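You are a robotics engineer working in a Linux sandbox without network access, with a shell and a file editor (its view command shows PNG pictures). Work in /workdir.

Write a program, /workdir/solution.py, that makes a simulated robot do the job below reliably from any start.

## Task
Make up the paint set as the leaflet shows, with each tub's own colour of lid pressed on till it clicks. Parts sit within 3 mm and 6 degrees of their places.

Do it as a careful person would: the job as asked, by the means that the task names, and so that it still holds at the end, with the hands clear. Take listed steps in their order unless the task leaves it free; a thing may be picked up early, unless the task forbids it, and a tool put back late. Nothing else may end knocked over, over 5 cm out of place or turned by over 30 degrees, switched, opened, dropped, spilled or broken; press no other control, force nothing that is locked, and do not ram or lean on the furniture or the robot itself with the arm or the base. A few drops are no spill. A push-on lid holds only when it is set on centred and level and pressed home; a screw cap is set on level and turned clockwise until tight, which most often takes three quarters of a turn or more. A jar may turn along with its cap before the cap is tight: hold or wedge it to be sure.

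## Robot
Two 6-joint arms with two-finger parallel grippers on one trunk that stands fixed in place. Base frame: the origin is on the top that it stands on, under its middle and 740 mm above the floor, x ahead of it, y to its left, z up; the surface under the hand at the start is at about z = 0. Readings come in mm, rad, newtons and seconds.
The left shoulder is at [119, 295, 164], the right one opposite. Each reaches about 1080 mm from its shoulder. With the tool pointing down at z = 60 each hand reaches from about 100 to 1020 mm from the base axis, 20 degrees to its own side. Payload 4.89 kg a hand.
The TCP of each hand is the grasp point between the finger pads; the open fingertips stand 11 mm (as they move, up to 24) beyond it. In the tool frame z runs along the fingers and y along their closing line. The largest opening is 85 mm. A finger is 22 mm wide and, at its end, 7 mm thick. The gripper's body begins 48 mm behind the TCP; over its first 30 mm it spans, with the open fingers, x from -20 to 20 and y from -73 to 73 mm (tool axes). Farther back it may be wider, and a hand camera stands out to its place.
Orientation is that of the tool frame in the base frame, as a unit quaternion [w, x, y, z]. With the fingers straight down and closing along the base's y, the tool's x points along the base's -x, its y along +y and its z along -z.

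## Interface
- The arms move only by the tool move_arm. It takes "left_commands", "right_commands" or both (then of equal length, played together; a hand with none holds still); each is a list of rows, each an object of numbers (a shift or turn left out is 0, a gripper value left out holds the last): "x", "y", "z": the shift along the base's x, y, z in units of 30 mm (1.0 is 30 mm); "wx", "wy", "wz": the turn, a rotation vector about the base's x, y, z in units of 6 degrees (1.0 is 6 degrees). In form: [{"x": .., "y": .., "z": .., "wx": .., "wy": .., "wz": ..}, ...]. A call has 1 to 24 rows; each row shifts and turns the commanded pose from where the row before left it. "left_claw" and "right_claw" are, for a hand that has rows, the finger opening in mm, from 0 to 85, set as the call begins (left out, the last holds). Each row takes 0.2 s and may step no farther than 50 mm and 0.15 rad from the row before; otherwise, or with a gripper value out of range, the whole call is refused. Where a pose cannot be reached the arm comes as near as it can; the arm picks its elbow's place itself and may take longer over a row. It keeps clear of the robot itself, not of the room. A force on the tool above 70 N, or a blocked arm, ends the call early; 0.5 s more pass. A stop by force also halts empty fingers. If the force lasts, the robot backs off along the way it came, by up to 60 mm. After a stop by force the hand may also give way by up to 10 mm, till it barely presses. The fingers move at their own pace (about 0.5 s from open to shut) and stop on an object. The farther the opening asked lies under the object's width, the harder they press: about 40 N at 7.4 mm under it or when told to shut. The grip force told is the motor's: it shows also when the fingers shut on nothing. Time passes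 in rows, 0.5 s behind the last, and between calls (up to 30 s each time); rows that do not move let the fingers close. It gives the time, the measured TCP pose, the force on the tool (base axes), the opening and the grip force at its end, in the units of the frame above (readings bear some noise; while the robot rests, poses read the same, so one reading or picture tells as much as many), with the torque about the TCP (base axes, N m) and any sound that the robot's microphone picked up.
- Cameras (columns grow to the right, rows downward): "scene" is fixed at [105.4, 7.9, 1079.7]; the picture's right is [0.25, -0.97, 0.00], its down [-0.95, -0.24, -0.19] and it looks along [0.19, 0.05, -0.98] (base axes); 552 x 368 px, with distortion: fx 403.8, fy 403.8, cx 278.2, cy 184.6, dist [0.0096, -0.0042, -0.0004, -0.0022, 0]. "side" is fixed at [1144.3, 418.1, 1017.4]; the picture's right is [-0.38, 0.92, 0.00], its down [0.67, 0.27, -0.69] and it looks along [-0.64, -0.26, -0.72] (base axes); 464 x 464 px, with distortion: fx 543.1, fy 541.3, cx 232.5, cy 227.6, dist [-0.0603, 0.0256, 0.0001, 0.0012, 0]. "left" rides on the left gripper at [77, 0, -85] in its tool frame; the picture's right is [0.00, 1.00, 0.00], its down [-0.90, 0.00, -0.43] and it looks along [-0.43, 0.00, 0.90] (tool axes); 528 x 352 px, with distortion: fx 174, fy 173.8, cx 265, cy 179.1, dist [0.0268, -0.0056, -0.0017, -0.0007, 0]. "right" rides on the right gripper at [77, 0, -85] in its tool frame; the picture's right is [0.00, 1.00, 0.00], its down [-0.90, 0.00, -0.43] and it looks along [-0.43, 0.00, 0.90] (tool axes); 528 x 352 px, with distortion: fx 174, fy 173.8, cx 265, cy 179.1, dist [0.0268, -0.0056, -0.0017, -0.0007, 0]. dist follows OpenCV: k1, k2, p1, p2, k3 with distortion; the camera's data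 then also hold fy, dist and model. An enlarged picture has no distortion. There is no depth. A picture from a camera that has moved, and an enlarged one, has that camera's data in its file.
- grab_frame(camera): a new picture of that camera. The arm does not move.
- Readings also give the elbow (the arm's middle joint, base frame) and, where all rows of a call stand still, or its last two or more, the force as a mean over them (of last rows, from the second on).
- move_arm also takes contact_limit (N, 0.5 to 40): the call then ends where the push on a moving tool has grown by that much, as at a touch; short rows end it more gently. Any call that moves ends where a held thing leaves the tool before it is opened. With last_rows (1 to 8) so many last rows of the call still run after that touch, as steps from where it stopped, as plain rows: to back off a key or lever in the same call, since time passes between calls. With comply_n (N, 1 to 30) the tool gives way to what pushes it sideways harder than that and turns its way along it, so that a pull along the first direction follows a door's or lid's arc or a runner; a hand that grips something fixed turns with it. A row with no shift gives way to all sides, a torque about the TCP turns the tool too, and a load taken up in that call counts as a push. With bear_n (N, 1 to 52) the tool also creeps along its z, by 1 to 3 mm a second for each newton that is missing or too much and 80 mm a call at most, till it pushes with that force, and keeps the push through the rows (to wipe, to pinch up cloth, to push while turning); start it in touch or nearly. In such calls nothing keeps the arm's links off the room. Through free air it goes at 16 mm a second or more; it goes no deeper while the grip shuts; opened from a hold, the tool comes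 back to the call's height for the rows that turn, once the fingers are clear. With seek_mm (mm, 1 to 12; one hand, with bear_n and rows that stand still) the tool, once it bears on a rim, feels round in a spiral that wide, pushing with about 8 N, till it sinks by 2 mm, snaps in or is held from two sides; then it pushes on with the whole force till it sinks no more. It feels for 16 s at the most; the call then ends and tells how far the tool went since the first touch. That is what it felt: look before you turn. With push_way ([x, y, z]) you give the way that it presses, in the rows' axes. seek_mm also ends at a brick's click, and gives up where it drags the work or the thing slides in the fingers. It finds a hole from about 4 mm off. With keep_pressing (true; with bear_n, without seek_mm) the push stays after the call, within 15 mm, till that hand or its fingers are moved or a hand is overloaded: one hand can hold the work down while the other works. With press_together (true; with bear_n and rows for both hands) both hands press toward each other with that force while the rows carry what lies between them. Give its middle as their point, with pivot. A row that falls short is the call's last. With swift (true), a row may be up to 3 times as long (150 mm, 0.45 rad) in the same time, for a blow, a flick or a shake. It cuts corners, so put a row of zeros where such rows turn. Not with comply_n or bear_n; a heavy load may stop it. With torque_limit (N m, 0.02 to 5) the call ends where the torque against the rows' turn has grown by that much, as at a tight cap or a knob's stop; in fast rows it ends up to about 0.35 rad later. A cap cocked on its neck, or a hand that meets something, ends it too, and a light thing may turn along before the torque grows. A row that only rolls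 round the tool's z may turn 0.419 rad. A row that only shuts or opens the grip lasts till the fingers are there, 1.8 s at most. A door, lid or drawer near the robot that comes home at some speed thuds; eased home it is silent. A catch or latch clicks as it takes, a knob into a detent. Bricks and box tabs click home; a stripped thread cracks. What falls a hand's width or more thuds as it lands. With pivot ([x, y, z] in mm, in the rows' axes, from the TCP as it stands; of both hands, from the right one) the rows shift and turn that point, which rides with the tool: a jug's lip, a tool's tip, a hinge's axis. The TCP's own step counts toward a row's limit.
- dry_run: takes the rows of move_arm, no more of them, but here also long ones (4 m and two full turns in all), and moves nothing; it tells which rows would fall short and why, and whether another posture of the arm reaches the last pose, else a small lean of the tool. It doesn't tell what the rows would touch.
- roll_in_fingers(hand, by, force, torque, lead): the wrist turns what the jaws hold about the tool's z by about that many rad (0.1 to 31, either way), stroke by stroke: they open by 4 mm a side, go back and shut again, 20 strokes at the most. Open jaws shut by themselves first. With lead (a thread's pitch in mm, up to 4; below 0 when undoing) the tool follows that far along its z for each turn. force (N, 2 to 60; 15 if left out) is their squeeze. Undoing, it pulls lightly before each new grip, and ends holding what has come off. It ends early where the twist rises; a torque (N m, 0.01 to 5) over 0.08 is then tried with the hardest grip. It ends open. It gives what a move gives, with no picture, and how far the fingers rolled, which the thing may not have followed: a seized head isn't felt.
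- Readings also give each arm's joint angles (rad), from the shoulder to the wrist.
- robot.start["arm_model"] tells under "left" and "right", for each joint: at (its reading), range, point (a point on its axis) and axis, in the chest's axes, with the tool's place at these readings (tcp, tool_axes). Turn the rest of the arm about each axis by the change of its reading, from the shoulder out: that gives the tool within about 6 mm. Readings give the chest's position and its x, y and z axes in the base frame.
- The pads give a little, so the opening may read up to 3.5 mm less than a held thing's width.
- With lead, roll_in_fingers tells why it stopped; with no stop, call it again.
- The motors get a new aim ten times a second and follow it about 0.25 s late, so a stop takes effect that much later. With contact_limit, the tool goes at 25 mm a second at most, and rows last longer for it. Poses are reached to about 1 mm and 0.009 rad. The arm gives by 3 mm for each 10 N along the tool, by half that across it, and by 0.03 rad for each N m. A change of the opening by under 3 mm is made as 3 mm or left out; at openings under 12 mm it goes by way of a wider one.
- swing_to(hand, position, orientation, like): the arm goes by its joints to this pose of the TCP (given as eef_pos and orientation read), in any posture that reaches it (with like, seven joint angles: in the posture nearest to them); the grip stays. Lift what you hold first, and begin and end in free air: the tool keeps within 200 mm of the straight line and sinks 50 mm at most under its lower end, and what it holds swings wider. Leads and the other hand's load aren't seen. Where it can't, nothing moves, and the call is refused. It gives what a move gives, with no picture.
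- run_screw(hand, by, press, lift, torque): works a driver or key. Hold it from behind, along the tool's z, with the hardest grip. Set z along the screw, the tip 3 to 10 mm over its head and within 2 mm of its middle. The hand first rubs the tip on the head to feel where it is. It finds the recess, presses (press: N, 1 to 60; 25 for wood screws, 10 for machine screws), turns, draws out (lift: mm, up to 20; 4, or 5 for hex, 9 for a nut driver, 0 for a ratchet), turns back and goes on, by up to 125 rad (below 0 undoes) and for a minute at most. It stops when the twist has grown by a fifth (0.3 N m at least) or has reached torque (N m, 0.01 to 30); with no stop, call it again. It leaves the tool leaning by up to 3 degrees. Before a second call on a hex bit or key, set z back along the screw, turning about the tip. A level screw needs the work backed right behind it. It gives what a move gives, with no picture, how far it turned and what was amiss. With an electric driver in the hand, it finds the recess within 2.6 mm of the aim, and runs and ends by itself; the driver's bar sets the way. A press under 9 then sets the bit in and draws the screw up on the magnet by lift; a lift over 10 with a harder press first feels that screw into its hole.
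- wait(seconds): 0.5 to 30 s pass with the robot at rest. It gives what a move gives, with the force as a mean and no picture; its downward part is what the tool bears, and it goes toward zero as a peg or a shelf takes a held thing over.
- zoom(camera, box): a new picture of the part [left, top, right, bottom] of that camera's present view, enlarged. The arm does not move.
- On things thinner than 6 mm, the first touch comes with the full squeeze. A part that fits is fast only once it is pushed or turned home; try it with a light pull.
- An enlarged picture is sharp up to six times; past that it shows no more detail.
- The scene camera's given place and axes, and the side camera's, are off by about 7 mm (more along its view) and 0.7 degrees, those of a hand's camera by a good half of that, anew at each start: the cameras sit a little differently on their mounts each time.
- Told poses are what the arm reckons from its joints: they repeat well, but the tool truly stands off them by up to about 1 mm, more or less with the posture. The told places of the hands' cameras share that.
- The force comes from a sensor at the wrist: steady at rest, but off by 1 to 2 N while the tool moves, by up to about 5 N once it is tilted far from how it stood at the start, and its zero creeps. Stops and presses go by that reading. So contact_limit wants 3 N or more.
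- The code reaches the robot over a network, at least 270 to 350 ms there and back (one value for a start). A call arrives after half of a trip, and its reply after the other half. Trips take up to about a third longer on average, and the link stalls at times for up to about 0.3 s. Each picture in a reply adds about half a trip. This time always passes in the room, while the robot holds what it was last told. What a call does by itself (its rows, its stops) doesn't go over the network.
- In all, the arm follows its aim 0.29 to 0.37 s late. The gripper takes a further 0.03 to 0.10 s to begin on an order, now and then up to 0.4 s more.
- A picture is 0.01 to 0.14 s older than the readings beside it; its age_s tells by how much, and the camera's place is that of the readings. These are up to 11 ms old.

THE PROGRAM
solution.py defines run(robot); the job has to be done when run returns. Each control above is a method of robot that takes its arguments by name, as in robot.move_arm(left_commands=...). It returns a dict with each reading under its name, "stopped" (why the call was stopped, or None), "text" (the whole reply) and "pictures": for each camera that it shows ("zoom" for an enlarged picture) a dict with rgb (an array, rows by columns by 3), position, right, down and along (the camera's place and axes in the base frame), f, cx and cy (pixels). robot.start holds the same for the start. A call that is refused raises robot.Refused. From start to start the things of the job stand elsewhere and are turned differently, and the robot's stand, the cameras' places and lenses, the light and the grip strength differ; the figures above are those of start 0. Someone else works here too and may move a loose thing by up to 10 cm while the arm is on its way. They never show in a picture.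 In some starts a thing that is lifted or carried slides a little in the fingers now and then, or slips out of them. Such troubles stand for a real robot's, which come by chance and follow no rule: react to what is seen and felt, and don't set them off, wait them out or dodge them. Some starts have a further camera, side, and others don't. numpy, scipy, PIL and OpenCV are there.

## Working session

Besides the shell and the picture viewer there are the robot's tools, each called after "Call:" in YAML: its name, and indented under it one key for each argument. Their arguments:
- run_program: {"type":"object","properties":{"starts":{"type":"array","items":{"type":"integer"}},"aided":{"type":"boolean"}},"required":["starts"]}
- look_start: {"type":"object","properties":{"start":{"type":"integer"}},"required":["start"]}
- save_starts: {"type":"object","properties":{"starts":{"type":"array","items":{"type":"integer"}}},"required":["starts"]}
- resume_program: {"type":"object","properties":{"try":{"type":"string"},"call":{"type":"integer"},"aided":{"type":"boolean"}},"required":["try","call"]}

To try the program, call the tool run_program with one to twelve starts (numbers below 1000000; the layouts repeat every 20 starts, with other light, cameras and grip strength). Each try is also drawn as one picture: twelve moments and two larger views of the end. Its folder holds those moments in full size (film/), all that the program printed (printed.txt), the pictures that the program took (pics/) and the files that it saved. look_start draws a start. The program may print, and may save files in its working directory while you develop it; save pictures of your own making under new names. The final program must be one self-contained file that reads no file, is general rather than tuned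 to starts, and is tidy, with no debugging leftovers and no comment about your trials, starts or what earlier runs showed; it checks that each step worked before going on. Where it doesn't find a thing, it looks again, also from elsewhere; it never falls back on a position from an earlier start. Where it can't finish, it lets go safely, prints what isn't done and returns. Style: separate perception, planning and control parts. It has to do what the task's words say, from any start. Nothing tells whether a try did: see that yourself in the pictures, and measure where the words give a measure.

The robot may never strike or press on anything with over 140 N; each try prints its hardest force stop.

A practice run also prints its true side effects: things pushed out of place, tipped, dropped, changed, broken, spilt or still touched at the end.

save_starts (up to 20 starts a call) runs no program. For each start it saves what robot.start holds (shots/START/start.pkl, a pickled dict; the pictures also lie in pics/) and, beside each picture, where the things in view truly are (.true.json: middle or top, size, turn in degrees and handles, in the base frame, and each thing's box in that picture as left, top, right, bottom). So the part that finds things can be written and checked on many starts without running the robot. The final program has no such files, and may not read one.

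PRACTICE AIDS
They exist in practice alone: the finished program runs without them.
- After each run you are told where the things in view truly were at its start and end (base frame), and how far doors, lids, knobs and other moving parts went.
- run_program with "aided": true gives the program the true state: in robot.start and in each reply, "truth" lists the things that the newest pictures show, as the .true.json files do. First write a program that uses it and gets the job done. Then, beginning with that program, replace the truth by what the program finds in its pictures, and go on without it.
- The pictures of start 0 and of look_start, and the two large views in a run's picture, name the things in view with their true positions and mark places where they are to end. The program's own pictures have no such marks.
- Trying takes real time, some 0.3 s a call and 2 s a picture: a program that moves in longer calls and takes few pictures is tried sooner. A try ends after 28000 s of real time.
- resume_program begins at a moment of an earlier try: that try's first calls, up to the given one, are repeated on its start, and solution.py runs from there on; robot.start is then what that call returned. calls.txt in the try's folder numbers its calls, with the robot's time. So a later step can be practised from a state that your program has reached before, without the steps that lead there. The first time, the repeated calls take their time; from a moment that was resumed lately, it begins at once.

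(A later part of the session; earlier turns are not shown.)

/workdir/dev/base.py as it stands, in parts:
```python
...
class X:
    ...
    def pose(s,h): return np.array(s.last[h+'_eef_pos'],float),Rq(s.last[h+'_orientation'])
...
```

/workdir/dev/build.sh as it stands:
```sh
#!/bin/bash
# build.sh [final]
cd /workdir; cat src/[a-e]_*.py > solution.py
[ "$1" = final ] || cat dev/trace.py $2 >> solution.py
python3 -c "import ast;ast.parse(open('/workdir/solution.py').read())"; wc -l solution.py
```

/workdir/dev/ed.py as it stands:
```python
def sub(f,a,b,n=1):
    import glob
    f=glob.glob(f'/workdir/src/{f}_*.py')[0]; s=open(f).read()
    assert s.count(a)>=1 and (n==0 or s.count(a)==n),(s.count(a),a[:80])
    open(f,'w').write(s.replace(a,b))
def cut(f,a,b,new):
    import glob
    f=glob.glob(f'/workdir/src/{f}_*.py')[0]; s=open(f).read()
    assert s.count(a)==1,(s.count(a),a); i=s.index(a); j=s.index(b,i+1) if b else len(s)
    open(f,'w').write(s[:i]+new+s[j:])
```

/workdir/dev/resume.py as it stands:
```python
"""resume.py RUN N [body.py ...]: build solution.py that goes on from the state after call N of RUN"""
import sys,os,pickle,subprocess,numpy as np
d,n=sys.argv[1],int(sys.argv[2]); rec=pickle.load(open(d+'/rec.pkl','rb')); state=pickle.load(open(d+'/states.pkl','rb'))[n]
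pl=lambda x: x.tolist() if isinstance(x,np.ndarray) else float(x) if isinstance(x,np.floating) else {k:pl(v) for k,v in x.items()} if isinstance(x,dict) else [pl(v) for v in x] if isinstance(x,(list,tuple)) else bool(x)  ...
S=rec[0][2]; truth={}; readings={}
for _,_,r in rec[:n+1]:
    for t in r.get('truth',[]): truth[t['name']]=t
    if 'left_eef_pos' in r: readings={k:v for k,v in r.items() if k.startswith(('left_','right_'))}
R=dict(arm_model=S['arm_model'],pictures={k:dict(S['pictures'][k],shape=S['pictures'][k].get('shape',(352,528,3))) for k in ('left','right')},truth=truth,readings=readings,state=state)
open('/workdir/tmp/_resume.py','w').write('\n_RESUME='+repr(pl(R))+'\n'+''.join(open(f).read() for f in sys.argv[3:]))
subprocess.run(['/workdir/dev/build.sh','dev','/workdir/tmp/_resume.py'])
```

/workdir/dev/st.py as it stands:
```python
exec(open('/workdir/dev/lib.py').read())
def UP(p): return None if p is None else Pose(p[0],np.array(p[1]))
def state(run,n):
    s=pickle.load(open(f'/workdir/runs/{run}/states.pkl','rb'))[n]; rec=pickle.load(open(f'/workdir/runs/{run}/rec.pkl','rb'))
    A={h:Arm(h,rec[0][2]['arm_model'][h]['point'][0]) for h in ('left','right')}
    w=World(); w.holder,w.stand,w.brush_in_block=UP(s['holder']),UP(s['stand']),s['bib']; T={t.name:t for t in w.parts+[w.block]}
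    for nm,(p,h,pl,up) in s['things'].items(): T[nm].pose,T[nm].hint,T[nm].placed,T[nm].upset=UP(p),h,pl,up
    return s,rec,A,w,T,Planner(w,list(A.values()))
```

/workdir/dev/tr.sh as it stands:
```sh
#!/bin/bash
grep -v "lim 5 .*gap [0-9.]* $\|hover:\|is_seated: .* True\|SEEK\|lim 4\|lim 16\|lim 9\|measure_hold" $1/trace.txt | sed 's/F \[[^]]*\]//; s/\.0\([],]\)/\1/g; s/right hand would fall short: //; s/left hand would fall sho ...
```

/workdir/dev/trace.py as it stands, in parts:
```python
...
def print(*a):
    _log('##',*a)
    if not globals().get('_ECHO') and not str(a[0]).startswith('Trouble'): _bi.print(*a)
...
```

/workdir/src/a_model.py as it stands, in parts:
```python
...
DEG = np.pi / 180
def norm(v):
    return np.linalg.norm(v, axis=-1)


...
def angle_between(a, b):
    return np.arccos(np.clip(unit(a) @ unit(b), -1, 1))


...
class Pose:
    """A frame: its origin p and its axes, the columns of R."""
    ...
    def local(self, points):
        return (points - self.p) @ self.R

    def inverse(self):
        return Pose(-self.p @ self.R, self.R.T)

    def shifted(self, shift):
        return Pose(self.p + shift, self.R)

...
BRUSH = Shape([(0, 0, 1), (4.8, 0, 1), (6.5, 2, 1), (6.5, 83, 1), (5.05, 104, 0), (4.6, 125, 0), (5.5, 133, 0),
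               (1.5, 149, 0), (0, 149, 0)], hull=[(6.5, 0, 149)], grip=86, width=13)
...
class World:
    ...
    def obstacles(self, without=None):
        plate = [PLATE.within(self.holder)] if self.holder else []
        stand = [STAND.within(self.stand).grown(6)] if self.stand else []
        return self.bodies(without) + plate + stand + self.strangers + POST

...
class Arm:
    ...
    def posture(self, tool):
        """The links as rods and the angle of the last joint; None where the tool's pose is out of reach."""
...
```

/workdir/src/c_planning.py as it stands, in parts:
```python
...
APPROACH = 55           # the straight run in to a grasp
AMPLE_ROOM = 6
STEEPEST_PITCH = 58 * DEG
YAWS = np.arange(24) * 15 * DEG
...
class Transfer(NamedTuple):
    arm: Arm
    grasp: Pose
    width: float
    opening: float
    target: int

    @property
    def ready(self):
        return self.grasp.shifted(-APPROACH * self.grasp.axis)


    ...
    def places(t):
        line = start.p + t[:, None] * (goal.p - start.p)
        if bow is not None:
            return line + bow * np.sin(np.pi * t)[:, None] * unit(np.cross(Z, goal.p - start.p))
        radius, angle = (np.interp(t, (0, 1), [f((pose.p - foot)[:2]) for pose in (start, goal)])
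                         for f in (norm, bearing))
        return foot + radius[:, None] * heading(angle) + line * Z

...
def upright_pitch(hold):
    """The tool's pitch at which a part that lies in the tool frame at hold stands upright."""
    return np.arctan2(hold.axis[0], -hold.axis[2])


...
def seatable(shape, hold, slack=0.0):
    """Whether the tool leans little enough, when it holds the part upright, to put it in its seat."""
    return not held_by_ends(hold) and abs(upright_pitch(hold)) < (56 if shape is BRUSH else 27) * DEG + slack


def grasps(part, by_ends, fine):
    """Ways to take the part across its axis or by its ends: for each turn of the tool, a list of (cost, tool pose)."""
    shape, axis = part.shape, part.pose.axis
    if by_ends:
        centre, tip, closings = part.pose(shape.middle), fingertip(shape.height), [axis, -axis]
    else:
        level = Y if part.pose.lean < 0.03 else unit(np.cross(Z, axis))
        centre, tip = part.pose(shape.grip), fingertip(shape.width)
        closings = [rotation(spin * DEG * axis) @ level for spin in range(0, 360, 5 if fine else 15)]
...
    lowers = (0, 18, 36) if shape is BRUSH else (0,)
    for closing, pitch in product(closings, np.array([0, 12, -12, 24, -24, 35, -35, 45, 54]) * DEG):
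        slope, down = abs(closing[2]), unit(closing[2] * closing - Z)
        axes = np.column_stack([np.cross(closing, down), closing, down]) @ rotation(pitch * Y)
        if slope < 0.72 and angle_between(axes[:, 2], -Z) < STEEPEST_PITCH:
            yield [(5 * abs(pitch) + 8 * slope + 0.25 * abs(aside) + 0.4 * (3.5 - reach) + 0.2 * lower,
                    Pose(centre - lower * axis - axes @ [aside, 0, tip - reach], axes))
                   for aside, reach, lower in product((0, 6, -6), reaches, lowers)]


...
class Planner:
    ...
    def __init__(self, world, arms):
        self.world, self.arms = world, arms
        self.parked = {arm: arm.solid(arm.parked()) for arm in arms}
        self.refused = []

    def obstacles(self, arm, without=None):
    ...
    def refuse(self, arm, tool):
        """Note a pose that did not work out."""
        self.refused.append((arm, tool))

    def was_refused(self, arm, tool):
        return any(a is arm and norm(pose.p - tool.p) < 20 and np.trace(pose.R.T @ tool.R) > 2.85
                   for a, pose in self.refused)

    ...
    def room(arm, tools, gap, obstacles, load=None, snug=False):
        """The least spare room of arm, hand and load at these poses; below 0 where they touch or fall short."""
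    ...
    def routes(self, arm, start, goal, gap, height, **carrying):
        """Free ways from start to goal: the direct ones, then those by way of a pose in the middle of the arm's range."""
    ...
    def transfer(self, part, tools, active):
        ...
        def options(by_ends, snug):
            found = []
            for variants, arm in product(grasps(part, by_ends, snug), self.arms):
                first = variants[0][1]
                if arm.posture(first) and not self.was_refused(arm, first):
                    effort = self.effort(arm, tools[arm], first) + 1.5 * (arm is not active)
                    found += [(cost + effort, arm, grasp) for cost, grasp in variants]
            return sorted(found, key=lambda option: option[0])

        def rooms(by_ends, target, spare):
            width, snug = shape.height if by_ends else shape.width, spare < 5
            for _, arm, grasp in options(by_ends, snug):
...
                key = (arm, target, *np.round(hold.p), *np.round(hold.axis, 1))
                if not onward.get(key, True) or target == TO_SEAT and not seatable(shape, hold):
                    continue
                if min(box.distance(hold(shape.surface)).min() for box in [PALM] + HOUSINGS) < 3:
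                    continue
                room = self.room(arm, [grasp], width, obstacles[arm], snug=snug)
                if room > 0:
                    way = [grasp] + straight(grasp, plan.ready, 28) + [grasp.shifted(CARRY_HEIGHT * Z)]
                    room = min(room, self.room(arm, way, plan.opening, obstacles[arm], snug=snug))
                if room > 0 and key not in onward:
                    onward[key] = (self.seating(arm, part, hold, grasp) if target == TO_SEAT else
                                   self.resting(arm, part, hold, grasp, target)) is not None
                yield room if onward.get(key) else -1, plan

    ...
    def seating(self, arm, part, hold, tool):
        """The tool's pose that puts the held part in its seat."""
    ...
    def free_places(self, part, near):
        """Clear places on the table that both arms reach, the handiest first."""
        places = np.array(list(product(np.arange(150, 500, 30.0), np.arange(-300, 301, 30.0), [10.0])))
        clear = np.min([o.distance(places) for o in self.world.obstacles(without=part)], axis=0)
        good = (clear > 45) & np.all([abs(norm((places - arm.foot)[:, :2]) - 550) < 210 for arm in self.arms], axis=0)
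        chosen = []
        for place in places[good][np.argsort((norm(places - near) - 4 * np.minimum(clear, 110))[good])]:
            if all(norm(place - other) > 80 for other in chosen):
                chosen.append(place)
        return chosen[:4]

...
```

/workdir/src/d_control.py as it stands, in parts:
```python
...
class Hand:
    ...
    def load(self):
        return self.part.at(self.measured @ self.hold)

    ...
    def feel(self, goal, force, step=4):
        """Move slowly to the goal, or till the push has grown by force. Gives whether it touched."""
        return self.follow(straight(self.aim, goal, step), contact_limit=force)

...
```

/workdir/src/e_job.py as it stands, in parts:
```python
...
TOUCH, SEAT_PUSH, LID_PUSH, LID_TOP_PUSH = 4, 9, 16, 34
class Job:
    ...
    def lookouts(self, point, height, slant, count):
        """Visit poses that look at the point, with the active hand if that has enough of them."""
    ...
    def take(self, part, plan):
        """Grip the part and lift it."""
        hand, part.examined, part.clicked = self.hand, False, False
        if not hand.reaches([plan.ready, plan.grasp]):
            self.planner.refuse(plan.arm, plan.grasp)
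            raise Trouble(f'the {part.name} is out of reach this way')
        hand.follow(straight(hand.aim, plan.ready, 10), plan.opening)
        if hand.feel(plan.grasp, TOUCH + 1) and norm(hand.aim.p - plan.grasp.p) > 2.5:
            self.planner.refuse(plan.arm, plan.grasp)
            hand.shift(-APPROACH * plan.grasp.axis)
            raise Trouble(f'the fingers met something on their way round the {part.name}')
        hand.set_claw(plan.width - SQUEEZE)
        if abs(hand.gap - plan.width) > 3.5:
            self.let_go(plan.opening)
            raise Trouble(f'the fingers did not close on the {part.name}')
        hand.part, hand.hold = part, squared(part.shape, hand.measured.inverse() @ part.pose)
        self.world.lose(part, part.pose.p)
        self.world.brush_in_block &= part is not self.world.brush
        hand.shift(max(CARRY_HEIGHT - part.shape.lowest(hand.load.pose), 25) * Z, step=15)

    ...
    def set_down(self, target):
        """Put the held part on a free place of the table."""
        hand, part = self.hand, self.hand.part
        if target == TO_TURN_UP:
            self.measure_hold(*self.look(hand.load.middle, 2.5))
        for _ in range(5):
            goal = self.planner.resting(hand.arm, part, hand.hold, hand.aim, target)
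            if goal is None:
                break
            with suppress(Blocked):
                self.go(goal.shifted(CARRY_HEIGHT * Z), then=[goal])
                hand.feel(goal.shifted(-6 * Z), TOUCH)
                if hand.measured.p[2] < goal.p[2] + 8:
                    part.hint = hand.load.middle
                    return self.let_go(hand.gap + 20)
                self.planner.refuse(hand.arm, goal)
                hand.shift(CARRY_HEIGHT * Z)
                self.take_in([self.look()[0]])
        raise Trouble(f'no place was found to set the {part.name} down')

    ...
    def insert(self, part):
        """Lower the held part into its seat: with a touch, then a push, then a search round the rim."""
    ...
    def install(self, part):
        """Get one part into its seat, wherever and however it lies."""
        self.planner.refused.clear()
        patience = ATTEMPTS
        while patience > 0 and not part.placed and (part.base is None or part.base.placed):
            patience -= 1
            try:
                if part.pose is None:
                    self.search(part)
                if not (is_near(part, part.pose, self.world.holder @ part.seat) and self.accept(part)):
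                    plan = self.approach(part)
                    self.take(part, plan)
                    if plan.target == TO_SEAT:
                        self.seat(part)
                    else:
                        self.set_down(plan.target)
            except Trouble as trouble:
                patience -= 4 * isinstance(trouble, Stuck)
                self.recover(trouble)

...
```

```bash
cd /workdir; cat > dev/tr2.sh <<'EOF'
#!/bin/bash
# only the episodes with trouble
/workdir/dev/tr.sh $1 | grep -v "measure: .*lean0 yaw0\|take: .* seat open[0-9]* hold \[[^]]*\] pitch -\?[0-9]\.\|calibrate:\|survey:\|set_down: done\|^\[[0-9]*\] lim None\|slipped out" | sed 's/ z\[[^]]*\]//; s/ hint \[[^]]*\]//; s/ yaw-\?[0-9]*//; s/## Trouble: the/!!/; s/\.[0-9]\([],]\)/\1/g'
EOF
chmod +x dev/tr2.sh; dev/tr2.sh runs/013_start27
```

```text
[28] prepare: shift [-11.8   3.9   0. ] missing [] strangers []
DROP yellow tub over table 55
[76] examine: yellow tub -> [232, 119, 0] lean0 TRUE [233, 119, 15] tilt0
DROP orange tub over holder -45
[125] examine: orange tub -> [166, 223, 15] lean90 TRUE [179, 215, 16] tilt90
[131] measure: orange tub [165, 223, 15] lean90 sup0.95/96 TRUE [179, 215, 16] tilt90
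[136] take: orange tub right TURN open47 hold [13.2  0.  29] pitch -54.5 gap 30.8
[155] examine: orange tub -> [149, 91, 0] lean0 TRUE [149, 91, 15] tilt0
DROP blue tub over table 35
[240] examine: blue tub -> [391, 215, 16] lean92 TRUE [406, 212, 16] tilt90
[246] measure: blue tub [390, 216, 16] lean92 sup0.97/67 TRUE [406, 212, 16] tilt90
[251] take: blue tub right TURN open47 hold [14.4 -0.  29] pitch -57.3 gap 30.8
[270] examine: blue tub -> [417, 241, 0] lean0 TRUE [418, 240, 15] tilt0
DROP green tub over holder 15
[315] examine: green tub -> [403, 62, 15] lean90 TRUE [417, 68, 16] tilt90
[321] measure: green tub [402, 61, 15] lean90 sup0.81/85 TRUE [417, 68, 16] tilt90
[326] take: green tub right TURN open47 hold [ 8.1  0.  30. ] pitch -55.1 gap 30.8
[345] examine: green tub -> [481, -209, 0] lean0 TRUE [481, -210, 15] tilt0
DROP yellow lid over holder -45
[395] examine: yellow lid -> [323, 51, 19] lean179 TRUE [323, 51, 14] tilt180
[398] measure: yellow lid [323, 51, 19] lean179 sup0.98/43 TRUE [323, 51, 14] tilt180
[401] lim 5 [314, 51, 56]  gap 36.8 touch
!! fingers met something on their way round the yellow lid.
[409] measure: yellow lid [323, 51, 19] lean179 sup0.98/48 TRUE [323, 51, 14] tilt180
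[414] take: yellow lid right OPEN open37 hold [ 1.9 -0.  20] pitch -167.0 gap 33.5
[432] examine: yellow lid -> [150, 90, 12] lean180 TRUE [150, 90, 6] tilt180
[435] measure: yellow lid [150, 90, 12] lean180 sup0.99/154 TRUE [150, 90, 6] tilt180
[440] take: yellow lid right TURN open50 hold [ 2.9  0.  17] pitch 145.0 gap 33.5
[458] examine: yellow lid -> [151, 83, 17] lean90 TRUE [150, 89, 17] tilt90
[464] measure: yellow lid [151, 82, 17] lean90 sup1.00/62 TRUE [150, 89, 17] tilt90
[469] take: yellow lid right TURN open50 hold [ 4.4 -0.  23] pitch -55.4 gap 33.5
[488] examine: yellow lid -> [149, 92, 0] lean0 TRUE [150, 92, 6] tilt0
DROP orange lid over table 35
[535] examine: orange lid -> [316, -6, 19] lean179 TRUE [316, -7, 14] tilt180
[541] measure: orange lid [316, -6, 19] lean179 sup0.79/212 TRUE [316, -7, 14] tilt180
[546] take: orange lid right TURN open37 hold [ 3.2  0.  15] pitch 144.8 gap 34.1
[565] examine: orange lid -> [142, 65, 17] lean90 TRUE [146, 59, 17] tilt90
[571] measure: orange lid [143, 65, 17] lean90 sup1.00/62 TRUE [146, 59, 17] tilt90
[576] take: orange lid right TURN open50 hold [ 4.2 -0.  22] pitch -54.5 gap 34.1
[595] examine: orange lid -> [150, 58, 0] lean0 TRUE [150, 58, 6] tilt0
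DROP purple lid over holder -25
[662] examine: purple lid -> [246, 96, 17] lean159 TRUE [249, 96, 12] tilt159
[666] measure: purple lid [247, 96, 17] lean159 sup1.00/56 TRUE [249, 96, 12] tilt159
[671] take: purple lid right TURN open50 hold [ 2.8 -0.  18] pitch 146.8 gap 33.5
[691] examine: purple lid -> [152, 96, 17] lean90 TRUE [151, 91, 17] tilt90
[698] measure: purple lid [152, 96, 17] lean90 sup1.00/68 TRUE [151, 91, 17] tilt90
[703] take: purple lid right TURN open50 hold [-4.8  0.  24] pitch 66.2 gap 33.5
[722] examine: purple lid -> [150, 92, 0] lean0 TRUE [150, 92, 6] tilt0
DROP blue lid over holder -45
[769] examine: blue lid -> [324, -13, 6] lean1 TRUE [324, -14, 14] tilt0
[772] measure: blue lid [324, -13, 6] lean1 sup0.74/46 TRUE [324, -14, 14] tilt0
DROP green lid over table 35
[822] examine: green lid -> [306, -21, 7] lean1 TRUE [306, -21, 14] tilt0
[825] measure: green lid [306, -21, 7] lean1 sup1.00/50 TRUE [306, -21, 14] tilt0
DROP brush over holder -14
[866] examine: brush -> [315, 154, 14] lean90 TRUE [318, 81, 14] tilt90
[869] measure: brush [315, 154, 14] lean90 sup0.85/140 TRUE [318, 81, 14] tilt90
[874] take: brush left TURN open16 hold [43.9 -0.  21] pitch -89.7 gap 12.7
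[893] examine: brush -> [203, 142, 6] lean91 TRUE [151, 91, 6] tilt90
[900] measure: brush [202, 142, 6] lean91 sup1.00/121 TRUE [151, 91, 6] tilt90
[905] take: brush left TURN open29 hold [85.8 -0.  20] pitch -90.5 gap 12.7
[924] examine: brush -> [203, 143, 7] lean91 TRUE [151, 92, 6] tilt90
[931] measure: brush [203, 143, 7] lean91 sup1.00/119 TRUE [151, 92, 6] tilt90
[936] take: brush left TURN open29 hold [85.7  0.  19] pitch -90.6 gap 12.7
[955] examine: brush -> [201, 144, 7] lean90 TRUE [149, 92, 7] tilt90
[962] measure: brush [201, 144, 7] lean90 sup1.00/121 TRUE [149, 92, 7] tilt90
[967] take: brush left TURN open29 hold [85.4 -0.  20] pitch -90.4 gap 12.7
[986] examine: brush -> [203, 143, 6] lean91 TRUE [151, 91, 6] tilt90
[993] measure: brush [203, 142, 6] lean91 sup1.00/119 TRUE [151, 91, 6] tilt90
[998] take: brush left TURN open29 hold [86.4 -0.  20] pitch -90.4 gap 12.7
[1017] examine: brush -> [201, 145, 6] lean90 TRUE [149, 93, 7] tilt90
[1024] measure: brush [201, 144, 6] lean90 sup1.00/119 TRUE [149, 93, 7] tilt90
[1029] take: brush left TURN open29 hold [87.3 -0.  20] pitch -90.4 gap 12.7
[1048] examine: brush -> [203, 141, 7] lean90 TRUE [151, 90, 7] tilt90
[1055] measure: brush [203, 141, 7] lean90 sup1.00/119 TRUE [151, 90, 7] tilt90
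[1060] take: brush left TURN open29 hold [86.5 -0.  20] pitch -90.4 gap 12.7
[1079] examine: brush -> [203, 141, 7] lean90 TRUE [152, 89, 7] tilt90
[1086] measure: brush [204, 141, 7] lean90 sup1.00/119 TRUE [152, 89, 7] tilt90
[1091] take: brush left TURN open29 hold [87.  -0.  20] pitch -90.2 gap 12.7
[1110] examine: brush -> [202, 142, 6] lean91 TRUE [151, 90, 7] tilt90
[1117] measure: brush [202, 141, 6] lean91 sup1.00/119 TRUE [151, 90, 7] tilt90
[1122] take: brush left TURN open29 hold [86.6 -0.  19] pitch -90.6 gap 12.7
[1147] examine: brush -> [203, 142, 6] lean90 TRUE [152, 90, 7] tilt90
[1153] measure: brush [203, 141, 6] lean90 sup1.00/121 TRUE [152, 90, 7] tilt90
[1158] take: brush left TURN open29 hold [85.6 -0.  20] pitch -90.2 gap 12.7
[1177] examine: brush -> [202, 143, 6] lean90 TRUE [150, 91, 6] tilt90
[1184] measure: brush [202, 143, 6] lean90 sup1.00/121 TRUE [150, 91, 6] tilt90
[1189] take: brush left TURN open29 hold [85.6  0.  20] pitch -90.1 gap 12.7
[1208] examine: brush -> [202, 143, 6] lean91 TRUE [150, 91, 6] tilt90
[1215] measure: brush [202, 142, 6] lean91 sup1.00/121 TRUE [150, 91, 6] tilt90
[1220] take: brush left TURN open29 hold [85.4 -0.  20] pitch -90.4 gap 12.7
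[1239] examine: brush -> [204, 144, 6] lean90 TRUE [152, 92, 6] tilt90
[1246] measure: brush [204, 143, 6] lean90 sup1.00/119 TRUE [152, 92, 6] tilt90
[1251] take: brush left TURN open29 hold [87.  -0.  20] pitch -90.3 gap 12.7
[1270] examine: brush -> [201, 144, 6] lean90 TRUE [149, 92, 7] tilt90
[1277] measure: brush [200, 144, 6] lean90 sup1.00/119 TRUE [149, 92, 7] tilt90
[1282] take: brush left TURN open29 hold [86.6 -0.  20] pitch -90.3 gap 12.7
[1301] examine: brush -> [203, 141, 6] lean90 TRUE [151, 90, 7] tilt90
[1308] measure: brush [203, 141, 6] lean90 sup1.00/121 TRUE [151, 90, 7] tilt90
[1313] take: brush left TURN open29 hold [85.9  0.  20] pitch -90.3 gap 12.7
[1332] examine: brush -> [202, 143, 7] lean90 TRUE [150, 92, 6] tilt90
[1339] measure: brush [202, 143, 7] lean90 sup1.00/119 TRUE [150, 92, 6] tilt90
[1344] take: brush left TURN open29 hold [86.9 -0.  20] pitch -90.4 gap 12.7
[1363] examine: brush -> [202, 143, 7] lean90 TRUE [150, 91, 6] tilt90
[1370] measure: brush [202, 142, 7] lean90 sup1.00/119 TRUE [150, 91, 6] tilt90
[1375] take: brush left TURN open29 hold [87.  -0.  20] pitch -90.1 gap 12.7
[1394] examine: brush -> [202, 142, 6] lean90 TRUE [150, 90, 6] tilt90
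[1401] measure: brush [202, 142, 6] lean90 sup1.00/119 TRUE [150, 90, 6] tilt90
[1406] take: brush left TURN open29 hold [86.8 -0.  20] pitch -90.3 gap 12.7
[1425] examine: brush -> [203, 143, 6] lean90 TRUE [151, 91, 6] tilt90
[1432] measure: brush [202, 142, 6] lean90 sup1.00/119 TRUE [151, 91, 6] tilt90
[1437] take: brush left TURN open29 hold [86.6 -0.  20] pitch -90.2 gap 12.7
[1462] examine: brush -> [202, 142, 6] lean90 TRUE [150, 91, 6] tilt90
[1468] measure: brush [202, 142, 6] lean90 sup1.00/121 TRUE [150, 91, 6] tilt90
[1473] take: brush left TURN open29 hold [85.4 -0.  20] pitch -90.1 gap 12.7
[1492] examine: brush -> [202, 144, 7] lean90 TRUE [150, 93, 7] tilt90
[1499] measure: brush [202, 144, 7] lean90 sup1.00/119 TRUE [150, 93, 7] tilt90
[1504] take: brush left TURN open29 hold [86.8 -0.  20] pitch -90.2 gap 12.7
[1523] examine: brush -> [202, 143, 6] lean91 TRUE [150, 91, 6] tilt90
[1530] measure: brush [201, 142, 6] lean91 sup1.00/121 TRUE [150, 91, 6] tilt90
[1535] take: brush left TURN open29 hold [85.8  0.  20] pitch -90.5 gap 12.7
[1554] examine: brush -> [204, 142, 6] lean90 TRUE [152, 90, 7] tilt90
[1561] measure: brush [204, 141, 6] lean90 sup1.00/119 TRUE [152, 90, 7] tilt90
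[1566] take: brush left TURN open29 hold [86.   0.  21] pitch -90.3 gap 12.7
[1585] examine: brush -> [202, 144, 6] lean91 TRUE [150, 92, 6] tilt90
[1592] measure: brush [202, 143, 6] lean91 sup1.00/121 TRUE [150, 92, 6] tilt90
[1597] take: brush left TURN open29 hold [86.   0.  20] pitch -90.6 gap 12.7
[1616] examine: brush -> [202, 143, 6] lean91 TRUE [150, 92, 6] tilt90
[1623] measure: brush [202, 143, 6] lean91 sup1.00/121 TRUE [150, 92, 6] tilt90
[1628] take: brush left TURN open29 hold [86.   0.  20] pitch -90.5 gap 12.7
[1647] examine: brush -> [202, 143, 6] lean90 TRUE [150, 91, 6] tilt90
[1654] measure: brush [202, 143, 6] lean90 sup1.00/119 TRUE [150, 91, 6] tilt90
[1659] take: brush left TURN open29 hold [85.8  0.  20] pitch -90.5 gap 12.7
[1678] examine: brush -> [204, 142, 7] lean90 TRUE [151, 91, 7] tilt90
[1685] measure: brush [203, 142, 7] lean90 sup1.00/121 TRUE [151, 91, 7] tilt90
[1690] take: brush left TURN open29 hold [84.9 -0.  20] pitch -90.4 gap 12.7
[1709] examine: brush -> [202, 144, 6] lean90 TRUE [150, 92, 7] tilt90
[1716] measure: brush [202, 144, 6] lean90 sup1.00/121 TRUE [150, 92, 7] tilt90
[1721] take: brush left TURN open29 hold [86.1  0.  20] pitch -90.3 gap 12.7
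[1740] examine: brush -> [200, 145, 6] lean91 TRUE [148, 93, 7] tilt90
[1747] measure: brush [200, 144, 6] lean91 sup1.00/121 TRUE [148, 93, 7] tilt90
[1752] take: brush left TURN open29 hold [86.2  0.  20] pitch -90.6 gap 12.7
## Not done: brush.
END t3375.8 calls 1762 cpu 529
```

```bash
cd /workdir; dev/tr2.sh runs/013_start23 | grep -v "examine\|measure:" ; dev/tr2.sh runs/013_start23 | tail -22
```

```text
[31] prepare: shift [-12.2   1.5   0. ] missing [] strangers []
DROP red tub over holder -25
[129] take: red tub left TURN open47 hold [13.3 -0.  30] pitch -56.4 gap 30.8
DROP purple tub over holder 0
[209] take: purple tub right TURN open47 hold [-8.9  0.   6] pitch 144.5 gap 30.8
[236] take: purple tub right OPEN open46.0 hold [ 0.  15.  20] pitch 180.0 gap 30.0
[262] take: purple tub right TURN open47 hold [-16.   -0.   26] pitch 66.4 gap 30.4
DROP blue tub over table 55
[356] take: blue tub right TURN open47 hold [-15.9  -0.   26] pitch 68.0 gap 30.8
[448] take: yellow lid right TURN open50 hold [ 3.5  0.  17] pitch 146.5 gap 33.4
[483] take: yellow lid left TURN open50 hold [ 4.  -0.  23] pitch -55.0 gap 33.8
DROP red lid over holder -45
[584] take: red lid right TURN open50 hold [ 0.7 -0.  15] pitch 114.7 gap 33.8
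[613] take: red lid right TURN open50 hold [ 5.1  0.  23] pitch -56.0 gap 33.8
DROP purple lid over table -45
[688] take: purple lid right TURN open50 hold [ 2.8  0.  17] pitch 146.2 gap 33.4
[719] take: purple lid right TURN open50 hold [ 5.   0.  23] pitch -54.9 gap 33.8
DROP blue lid over holder 0
[795] take: blue lid right TURN open50 hold [ 2.4  0.  17] pitch 145.5 gap 33.8
[826] take: blue lid right TURN open50 hold [ 4.5 -0.  23. ] pitch -54.4 gap 33.4
DROP green lid over holder 15
!! fingers did not close on the green lid.
!! fingers did not close on the green lid.
!! fingers did not close on the green lid.
!! fingers did not close on the green lid.
!! fingers did not close on the green lid.
!! fingers did not close on the green lid.
!! fingers did not close on the green lid.
!! fingers did not close on the green lid.
!! green lid is not as it was seen.
DROP brush over table 16
[1037] take: brush right seat open29 hold [-63.8  -0.   72] pitch 55.4 gap 12.5
## Trouble: no way was found to take the green lid.
## Trouble: no way was found to take the green lid.
[1116] lim 5 [194, 166, 42]  gap 37.6 touch
!! fingers met something on their way round the green lid.
[1125] lim 5 [195, 166, 42]  gap 37.6 touch
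!! fingers met something on their way round the green lid.
## Trouble: no way was found to take the green lid.
## Trouble: no way was found to take the green lid.
## Not done: green lid.
END t2406.2 calls 1146 cpu 447
!! green lid is not as it was seen.
DROP brush over table 16
[1026] examine: brush -> [406, 30, 5] lean90 TRUE [406, -44, 7] tilt90
[1032] measure: brush [406, 30, 5] lean90 sup0.55/148 TRUE [406, -44, 7] tilt90
[1037] take: brush right seat open29 hold [-63.8  -0.   72] pitch 55.4 gap 12.5
[1072] examine: green lid -> [195, 165, 18] lean177 TRUE [195, 165, 14] tilt180
[1075] measure: green lid [195, 164, 18] lean177 sup0.80/40 TRUE [195, 165, 14] tilt180
## Trouble: no way was found to take the green lid.
[1089] examine: green lid -> [195, 164, 20] lean173 TRUE [195, 165, 14] tilt180
## Trouble: no way was found to take the green lid.
[1110] examine: green lid -> [195, 165, 19] lean177 TRUE [195, 165, 14] tilt180
[1113] measure: green lid [194, 165, 19] lean177 sup0.74/50 TRUE [195, 165, 14] tilt180
[1116] lim 5 [194, 166, 42]  gap 37.6 touch
!! fingers met something on their way round the green lid.
[1122] measure: green lid [195, 164, 19] lean177 sup0.92/36 TRUE [195, 165, 14] tilt180
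[1125] lim 5 [195, 166, 42]  gap 37.6 touch
!! fingers met something on their way round the green lid.
## Trouble: no way was found to take the green lid.
[1141] examine: green lid -> [195, 164, 20] lean173 TRUE [195, 165, 14] tilt180
## Trouble: no way was found to take the green lid.
## Not done: green lid.
END t2406.2 calls 1146 cpu 447
```

```bash
cd /workdir; awk '/DROP green lid/{f=1} f' runs/013_start23/trace.txt | head -24 | cut -c1-170; cat > tmp/s6.py <<'EOF'
exec(open('/workdir/dev/st.py').read())
s,rec,A,w,T,P=state('013_start27',894); part=T['brush']; print(part.pose.p,part.pose.axis)
for variants in grasps(part,False,False):
    g=variants[0][1]; hold=g.inverse()@part.pose
    if abs(g.R[2,1])<.1 and seatable(BRUSH,hold):
        for a in A.values():
            print(a.side,round(upright_pitch(hold)/DEG),round(angle_between(g.axis,-Z)/DEG),bool(a.posture(g)),[round(P.room(a,[v[1]],13,P.obstacles(a,part)),1) for v in variants[::3]],P.seating(a,part,hold,g) is not None)
rec=pickle.load(open('/workdir/runs/013_start23/rec.pkl','rb'))
for n in range(890,935):
    if rec[n][0]=='move_arm' and rec[n][2]['right_eef_pos'][2]<60: print(n,rec[n][2]['right_eef_pos'],rec[n][2]['right_finger_gap'],rec[n][2]['right_ft_force'],rec[n][1]['right_claw'],rec[n][2]['right_orientation'])
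EOF
python3 tmp/s6.py | sed 's/np.float64//g'
```

```text
   DROP green lid over holder 15
## Trouble: the green lid slipped out of the fingers.
  [896] t1749.5 examine: green lid hint [209. 175.  16.] -> [210.3, 176.5, 20.8] lean178 yaw-40 TRUE [210.0, 177.0, 14.0] tilt180 z[8.0, 20.0]
  [908] t1804.2 measure: green lid [210.6, 175.6, 20.8] lean178 yaw-40 sup0.91/46 TRUE [210.0, 177.0, 14.0] tilt180 z[8.0, 20.0]
    [911] t1817.7 lim 5 [210.2, 176.0, 42.6] F [-1.0, 0.2, 0.1] gap 36.9 
## Trouble: the fingers did not close on the green lid.
  [918] t1833.7 measure: green lid [208.1, 174.0, 20.8] lean178 yaw-40 sup0.87/46 TRUE [208.0, 175.0, 14.0] tilt180 z[8.0, 20.0]
    [921] t1848.3 lim 5 [208.3, 174.9, 41.3] F [-0.7, 0.0, -0.1] gap 36.9 
## Trouble: the fingers did not close on the green lid.
  [928] t1865.4 measure: green lid [206.7, 173.3, 20.8] lean178 yaw-40 sup0.76/45 TRUE [206.0, 175.0, 14.0] tilt180 z[8.0, 20.0]
    [931] t1879.2 lim 5 [206.4, 174.2, 41.4] F [-0.6, -0.1, 0.7] gap 36.9 
## Trouble: the fingers did not close on the green lid.
  [938] t1896.2 measure: green lid [204.9, 172.7, 20.8] lean178 yaw-40 sup0.70/44 TRUE [204.0, 174.0, 14.0] tilt180 z[8.0, 20.0]
    [941] t1910.7 lim 5 [204.6, 173.9, 41.3] F [-0.8, 0.4, 1.9] gap 36.9 
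## Trouble: the fingers did not close on the green lid.
  [948] t1928.1 measure: green lid [203.9, 172.6, 20.8] lean178 yaw-40 sup0.81/43 TRUE [203.0, 174.0, 14.0] tilt180 z[8.0, 20.0]
    [951] t1941.8 lim 5 [204.7, 174.1, 41.4] F [-1.5, -1.1, 2.3] gap 36.9 
## Trouble: the fingers did not close on the green lid.
  [958] t1960.2 measure: green lid [201.5, 170.3, 20.8] lean178 yaw-40 sup0.84/37 TRUE [201.0, 171.0, 14.0] tilt180 z[8.0, 20.0]
    [961] t1973.0 lim 5 [201.3, 171.1, 40.6] F [-1.1, -0.2, 0.3] gap 37.2 
## Trouble: the fingers did not close on the green lid.
  [968] t1990.2 measure: green lid [200.1, 168.2, 20.8] lean178 yaw-40 sup0.87/31 TRUE [200.0, 169.0, 14.0] tilt180 z[8.0, 20.0]
    [971] t2003.8 lim 5 [199.5, 168.8, 41.3] F [-1.1, -0.2, 0.1] gap 37.6 
## Trouble: the fingers did not close on the green lid.
[203.07 142.77   6.64] [-0.71 -0.7  -0.01]
left -56 35 True [-inf, -inf, -inf, -inf, -inf, (-16.2)] True
right -56 35 True [-inf, -inf, -inf, -inf, -inf, (-16.2)] True
left -46 45 True [-inf, -inf, -inf, -inf, -inf, (-6.6)] True
right -46 45 True [-inf, -inf, -inf, -inf, -inf, (-6.6)] True
left -37 54 True [-inf, -inf, -inf, -inf, -inf, -inf] True
right -37 54 True [-inf, -inf, -inf, -inf, -inf, -inf] True
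left 56 35 True [-inf, -inf, -inf, (-26.3), -inf, -inf] True
right 56 35 True [-inf, -inf, -inf, (-26.3), -inf, -inf] True
911 [210.2, 176.0, 42.6] 36.9 [-1.0, 0.2, 0.1] 37.0 [0.006, 0.877, -0.481, -0.005]
912 [210.4, 176.6, 43.9] 24.7 [-1.0, 0.6, 3.0] 25.0 [0.006, 0.877, -0.481, -0.004]
913 [210.1, 176.1, 42.2] 36.9 [-1.0, 0.2, 0.8] 37.0 [0.006, 0.877, -0.481, -0.004]
921 [208.3, 174.9, 41.3] 36.9 [-0.7, 0.0, -0.1] 37.0 [0.008, 0.875, -0.485, -0.004]
922 [208.2, 175.4, 43.9] 24.7 [0.3, -1.4, 6.1] 25.0 [0.005, 0.874, -0.486, -0.003]
923 [208.1, 175.4, 44.1] 36.9 [-0.6, -0.8, 0.6] 37.0 [0.005, 0.874, -0.486, -0.003]
931 [206.4, 174.2, 41.4] 36.9 [-0.6, -0.1, 0.7] 37.0 [0.009, 0.874, -0.486, -0.005]
932 [206.4, 174.7, 43.9] 24.7 [-0.5, -1.2, 6.5] 25.0 [0.007, 0.876, -0.482, -0.004]
933 [206.3, 174.7, 44.0] 36.9 [-1.5, -0.4, 0.1] 37.0 [0.007, 0.876, -0.482, -0.004]
```

```bash
cd /workdir; grep -n -B4 -A3 "slipped" runs/013_start23/trace.txt | grep -A8 -B8 "yellow lid slipped" | cut -c1-200 | head -12; for s in 27 28 29 23; do echo $s drops $(grep -c DROP runs/013_start$s/trace.txt) slips $(grep -c slipped runs/013_start$s/trace.txt) takes $(grep -c take: runs/013_start$s/trace.txt); grep "Trouble\|MOVED" runs/013_start$s/trace.txt | grep -v "slipped\|green lid" | cut -c1-120; done
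cat > tmp/e.py <<'EOF'
import sys; sys.path.insert(0,'/workdir/dev')
from ed import *
sub('c',"    width: float\n","    deeper: float       # how far the fingers go on beyond the grasp unless they touch\n    width: float\n")
sub('c','''list of (cost, tool pose)."""''','''list of them."""''')
sub('c','''            yield [(5 * abs(pitch) + 8 * slope + 0.25 * abs(aside) + 0.4 * (3.5 - reach) + 0.2 * lower,
                    Pose(centre - lower * axis - axes @ [aside, 0, tip - reach], axes))
                   for aside, reach, lower in product((0, 6, -6), reaches, lowers)]
''','''            yield [(5 * abs(pitch) + 8 * slope + 0.25 * abs(aside) + 0.4 * short + 0.2 * lower,
                    Pose(centre - lower * axis - axes @ [aside, 0, tip - OVERLAP + short], axes), short)
                   for aside, short, lower in product((0, 6, -6), shorts, lowers)]
''')
sub('c',"reaches = (3.5, 0.5) + (-6, -12) * by_ends + (-3,) * (fine and shape is not BRUSH)","shorts = (0, 3) + (9, 15) * by_ends + (6.5,) * (fine and shape is not BRUSH)")
sub('c','''    """Ways to take the part across its axis or by its ends: for each turn of the tool, a list of them."""
''','''    """Ways to take the part across its axis or by its ends.

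    For each turn of the tool, a list of (cost, tool pose, how far the fingertips stay short of the full overlap).
    """
''')
sub('c',"AMPLE_ROOM = 6\n","OVERLAP = 3.5           # how far the fingertips reach past the place where a part is gripped\nAMPLE_ROOM = 6\n")
sub('c',"found += [(cost + effort, arm, grasp) for cost, grasp in variants]","found += [(cost + effort, arm, grasp, short) for cost, grasp, short in variants]")
sub('c',"for _, arm, grasp in options(by_ends, snug):","for _, arm, grasp, short in options(by_ends, snug):")
sub('c',"                plan, hold = Transfer(arm, grasp, width, width + spare, target), grasp.inverse() @ part.pose\n","                plan, hold = Transfer(arm, grasp, short, width, width + spare, target), grasp.inverse() @ part.pose\n")
sub('c',"        self.refused = []\n","        self.refused, self.rests = [], []\n")
sub('c','''    def was_refused(''','''    def forget(self):
        self.refused, self.rests = [], []

    def was_refused(''')
sub('c','''        """Clear places on the table that both arms reach, the handiest first."""''','''        """Clear places on the table that both arms reach: the handiest first, those used before last."""''')
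sub('c','''        chosen = []
        for place in places[good][np.argsort((norm(places - near) - 4 * np.minimum(clear, 110))[good])]:
''','''        cost = norm(places - near) - 4 * np.minimum(clear, 70 + 2 * part.shape.size)
        cost += sum(1000 * (norm(places - rest) < 80) for rest in self.rests)
        chosen = []
        for place in places[good][np.argsort(cost[good])]:
''')
sub('e',"        self.planner.refused.clear()\n","        self.planner.forget()\n")
sub('e',"                    part.hint = hand.load.middle\n                    return","                    part.hint = hand.load.middle\n                    self.planner.rests.append(part.hint)\n                    return")
sub('e',"""        if hand.feel(plan.grasp, TOUCH + 1) and norm(hand.aim.p - plan.grasp.p) > 2.5:
""","""        hand.feel(plan.grasp.shifted(plan.deeper * plan.grasp.axis), TOUCH + 1)
        if plan.grasp.local(hand.aim.p)[2] < -2.5:
""")
sub('e',"""        if abs(hand.gap - plan.width) > 3.5:
""","""        if abs(hand.gap - plan.width) > 3.5:
            self.planner.refuse(plan.arm, plan.grasp)
""")
EOF
python3 tmp/e.py; python3 dev/resume.py runs/013_start23 896
```

```text
83-  [348] t695.5 examine: blue tub hint [391. 200.  16.] -> [384.2, 207.8, 16.7] lean92 yaw145 TRUE [395.0, 197.0, 16.0] tilt90 z[-6.0, 37.0]
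84-  [351] t705.4 measure: blue tub [385.0, 206.7, 16.7] lean92 yaw146 sup0.97/110 TRUE [395.0, 197.0, 16.0] tilt90 z[-6.0, 37.0]
85-    [354] t711.9 lim 5 [402.1, 188.3, 33.8] F [1.1, 2.5, 0.6] gap 47.1 
--
105-  [416] t822.8 measure: yellow lid [207.4, -153.2, 0.0] lean0 yaw0 sup0.98/50 TRUE [207.0, -154.0, 6.0] tilt0 z[0.0, 12.0]
106-    [419] t829.1 lim 5 [207.5, -153.2, 26.0] F [-0.5, 0.2, 0.4] gap 50.5 
107-  [421] t833.2 take: yellow lid right seat open50 hold [ 0.1 -0.  26. ] pitch -0.1 gap 33.4
108-    [423] t835.7 lim None [227.4, -36.9, 86.9] F [-3.4, -1.4, 0.5] gap 24.7 the held thing left the tool
109:## Trouble: the yellow lid slipped out of the fingers.
110-  [437] t856.9 examine: yellow lid hint [ 216. -111.   16.] -> [217.8, -115.4, 12.4] lean179 yaw0 TRUE [218.0, -115.0, 6.0] tilt180 z[0.0, 12.0]
111-  [443] t870.8 measure: yellow lid [217.8, -115.4, 12.4] lean179 yaw0 sup0.77/195 TRUE [218.0, -115.0, 6.0] tilt180 z[0.0, 12.0]
112-    [446] t877.8 lim 5 [221.3, -121.8, 29.0] F [1.6, 2.6, 0.7] gap 50.2 
27 drops 10 slips 10 takes 61
## Trouble: the fingers met something on their way round the yellow lid.
28 drops 7 slips 7 takes 29
## Trouble: the right hand has no free way to [385.  87. 220.].
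## Trouble: the right hand has no free way to [387.  85. 220.].
## Trouble: the orange lid is not as it was seen.
## Trouble: the orange lid is not as it was seen.
## Trouble: the orange lid is not as it was seen.
## Trouble: no place was found to set the orange lid down.
29 drops 8 slips 8 takes 33
## Trouble: the fingers did not close on the red tub.
## Trouble: the fingers met something on their way round the yellow lid.
23 drops 8 slips 10 takes 34
1940 solution.py
```

Call:
resume_program:
  try: "runs/013_start23"
  call: 896
  aided: true

```text
start 23: the program ran to its end; ended at 2268 s after 209 calls; force stops 0; side effects: none; picture: runs/014_start23/film.png
truly, at the start (base frame, mm): paint holder middle [235.0, 129.0, 19.0], turned -57.0 degrees; red paint tub middle [423.0, 220.0, 15.0], turned 121.0 degrees; orange paint tub middle [504.0, 230.0, 15.0], turned -41.0 degrees; yellow paint tub middle [257.0, 322.0, 15.0], turned -47.0 degrees; green paint tub middle [401.0, 276.0, 15.0], turned 165.0 degrees; blue paint tub middle [487.0, 105.0, 15.0], turned 11.0 degrees; purple paint tub middle [418.0, 49.0, 15.0], turned -11.0 degrees; chubby brush middle [515.0, -67.0, 83.0], turned -95.0 degrees; red tub lid middle [361.0, -196.0, 6.0], turned 178.0 degrees; orange tub lid middle [287.0, -77.0, 6.0], turned -154.0 degrees; yellow tub lid middle [207.0, -154.0, 6.0], turned -94.0 degrees; green tub lid middle [220.0, -239.0, 6.0], turned 125.0 degrees; blue tub lid middle [407.0, -69.0, 6.0], turned 4.0 degrees; purple tub lid middle [437.0, -210.0, 6.0], turned -70.0 degrees; sealed thickener tub middle [720.0, 590.0, 40.0], turned -78.0 degrees; brush block middle [515.0, -67.0, 18.0], turned -95.0 degrees
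truly, at the end (base frame, mm): paint holder middle [234.0, 130.0, 19.0], turned -57.0 degrees; red paint tub middle [214.0, 215.0, 23.0], turned 162.0 degrees; orange paint tub middle [245.0, 166.0, 23.0], turned -26.0 degrees; yellow paint tub middle [278.0, 118.0, 23.0], turned -62.0 degrees; green paint tub middle [164.0, 182.0, 23.0], turned 180.0 degrees; blue paint tub middle [195.0, 133.0, 23.0], turned 124.0 degrees; purple paint tub middle [228.0, 85.0, 23.0], turned -104.0 degrees; chubby brush middle [308.0, 71.0, 83.0], turned -66.0 degrees; red tub lid middle [214.0, 215.0, 37.0], turned 130.0 degrees; orange tub lid middle [245.0, 166.0, 37.0], turned -138.0 degrees; yellow tub lid middle [278.0, 118.0, 37.0], turned -71.0 degrees; green tub lid middle [164.0, 182.0, 37.0], turned 150.0 degrees; blue tub lid middle [195.0, 133.0, 37.0], turned 53.0 degrees; purple tub lid middle [228.0, 85.0, 37.0], turned 30.0 degrees
The paint set is made up.
```

```bash
cd /workdir; grep -B3 -A1 "Trouble" runs/013_start28/trace.txt | grep -v "^--" | grep -A100 -B4 -m1 "no free way" | grep -v "lim 5\|lim 4\|hover\|is_seated\|lim 16" | head -40 | cut -c1-170; echo; grep -B4 "did not close\|met something" runs/013_start29/trace.txt | cut -c1-170
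```

```text
  [294] t584.6 examine: green tub hint [456. 156.  16.] -> [462.3, 166.8, 16.0] lean91 yaw29 TRUE [466.0, 152.0, 16.0] tilt90 z[-6.0, 37.0]
  [334] t665.0 measure_hold: [-15.4   0.2  27.2] pitch 66.6 sup0.99/88 TRUE [389.0, 121.0, 71.0] tilt90 z[52.0, 89.0]
  [339] t677.8 set_down: done
## Trouble: the right hand has no free way to [385.  87. 220.].
## Trouble: the right hand has no free way to [387.  85. 220.].
  [355] t707.9 examine: green tub hint [392.  89.  16.] -> [388.9, 89.2, 0.0] lean0 yaw0 TRUE [389.0, 89.0, 15.0] tilt0 z[0.0, 30.0]
  [409] t821.2 take: orange lid left seat open50 hold [-6.  -0.  25.5] pitch 0.2 gap 33.6
   DROP orange lid over holder 0
## Trouble: the orange lid slipped out of the fingers.
  [428] t850.6 examine: orange lid hint [288.  86.  16.] -> [288.0, 93.7, 30.2] lean150 yaw88 TRUE [288.0, 91.0, 26.0] tilt110 z[1.0, 50.0]
## Trouble: the orange lid is not as it was seen.
  [446] t880.3 examine: orange lid hint [286.  89.  16.] -> [289.7, 91.2, 29.5] lean155 yaw61 TRUE [288.0, 91.0, 26.0] tilt110 z[1.0, 50.0]
## Trouble: the orange lid is not as it was seen.
  [473] t944.2 examine: orange lid hint [286.  88.  16.] -> [289.5, 90.9, 30.2] lean159 yaw40 TRUE [288.0, 91.0, 26.0] tilt110 z[1.0, 50.0]
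## Trouble: the orange lid is not as it was seen.
  [501] t1000.2 examine: orange lid hint [287.  88.  16.] -> [288.8, 90.2, 28.4] lean156 yaw32 TRUE [288.0, 91.0, 26.0] tilt110 z[1.0, 50.0]
  [509] t1019.0 take: orange lid right TURN open50 hold [ 3.2  0.  17.3] pitch 143.4 gap 34.4
  [510] t1019.0 measure_hold: [ 1.9 -0.5 17.6] pitch 158.4 sup0.46/39 TRUE [289.0, 91.0, 71.0] tilt110 z[46.0, 96.0]
## Trouble: no place was found to set the orange lid down.
  [633] t1250.7 take: red lid right seat open50 hold [ 0.4 -0.  26.5] pitch 0.3 gap 34.0
   DROP red lid over table 0
## Trouble: the red lid slipped out of the fingers.
  [652] t1282.2 examine: red lid hint [238. -68.  16.] -> [235.7, -66.6, 0.0] lean0 yaw0 TRUE [236.0, -67.0, 6.0] tilt0 z[0.0, 12.0]
  [726] t1433.3 take: green lid left seat open50 hold [ 0.1  0.  26. ] pitch -0.1 gap 34.0
   DROP green lid over table 55
## Trouble: the green lid slipped out of the fingers.
  [745] t1468.4 examine: green lid hint [254.  40.  16.] -> [254.3, 40.1, 24.8] lean159 yaw-59 TRUE [253.0, 41.0, 19.0] tilt160 z[6.0, 33.0]
  [757] t1507.7 take: green lid left TURN open37 hold [-3.1  0.  17.6] pitch 147.7 gap 34.0
  [758] t1507.7 measure_hold: [-2.9 -0.  17.7] pitch 148.5 sup0.97/37 TRUE [253.0, 41.0, 68.0] tilt160 z[54.0, 81.0]
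## Trouble: no place was found to set the green lid down.

## Trouble: the red tub slipped out of the fingers.
  [95] t194.7 examine: red tub hint [297.  -3.  16.] -> [286.7, -1.0, 15.6] lean90 yaw82 TRUE [301.0, -5.0, 15.0] tilt90 z[-2.0, 33.0]
  [101] t217.4 measure: red tub [286.0, -1.3, 15.6] lean90 yaw82 sup1.00/70 TRUE [301.0, -5.0, 15.0] tilt90 z[-2.0, 33.0]
    [104] t227.5 lim 5 [296.3, -24.4, 44.8] F [-0.5, 0.7, 0.5] gap 46.5 
## Trouble: the fingers did not close on the red tub.
--
  [343] t669.9 examine: yellow lid hint [218.  98.  16.] -> [218.2, 97.9, 19.9] lean177 yaw-180 TRUE [218.0, 97.0, 14.0] tilt180 z[8.0, 20.0]
  [346] t689.0 measure: yellow lid [217.8, 97.9, 19.9] lean177 yaw-180 sup0.92/51 TRUE [218.0, 97.0, 14.0] tilt180 z[8.0, 20.0]
  [349] t701.9 measure: yellow lid [218.0, 98.1, 19.9] lean177 yaw-180 sup0.94/50 TRUE [218.0, 97.0, 14.0] tilt180 z[8.0, 20.0]
    [352] t716.6 lim 5 [216.3, 91.8, 43.0] F [-0.5, 0.5, 1.3] gap 37.3 touch
## Trouble: the fingers met something on their way round the yellow lid.
```

```bash
cd /workdir; cat > tmp/s7.py <<'EOF'
exec(open('/workdir/dev/st.py').read())
s,rec,A,w,T,P=state('013_start28',339); a=A['right']; aim=UP(s['hands']['right'][0])
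print([ (r[0],r[2]['text'][:100]) if r[0]=='dry_run' else r[0] for r in rec[339:346]])
print(aim.p,aim.axis,a.posture(aim)[2],w.stand.p,P.room(a,[aim],50,P.obstacles(a)))
for g in P.lookouts(a,aim,np.array([389,89,0.]),220,15*DEG,2): print(g.p,a.posture(g)[2],P.room(a,[g],85,P.obstacles(a)),[len(r) for r in islice(P.routes(a,aim,g,85,220),3)])
print([(z,round(P.room(a,[aim.shifted(z*Z)],85,P.obstacles(a)),1)) for z in range(0,300,30)])
EOF
python3 tmp/s7.py | sed 's/np.float64//g'
```

```text
['move_arm', 'move_arm', 'move_arm', ('dry_run', 'every row is in reach'), 'move_arm', 'move_arm', 'grab_frame']Traceback (most recent call last):
  File "/workdir/tmp/s7.py", line 4, in <module>
    print(aim.p,aim.axis,a.posture(aim)[2],w.stand.p,P.room(a,[aim],50,P.obstacles(a)))
                         ~~~~~~~~~~~~~~^^^
TypeError: 'NoneType' object is not subscriptable
```

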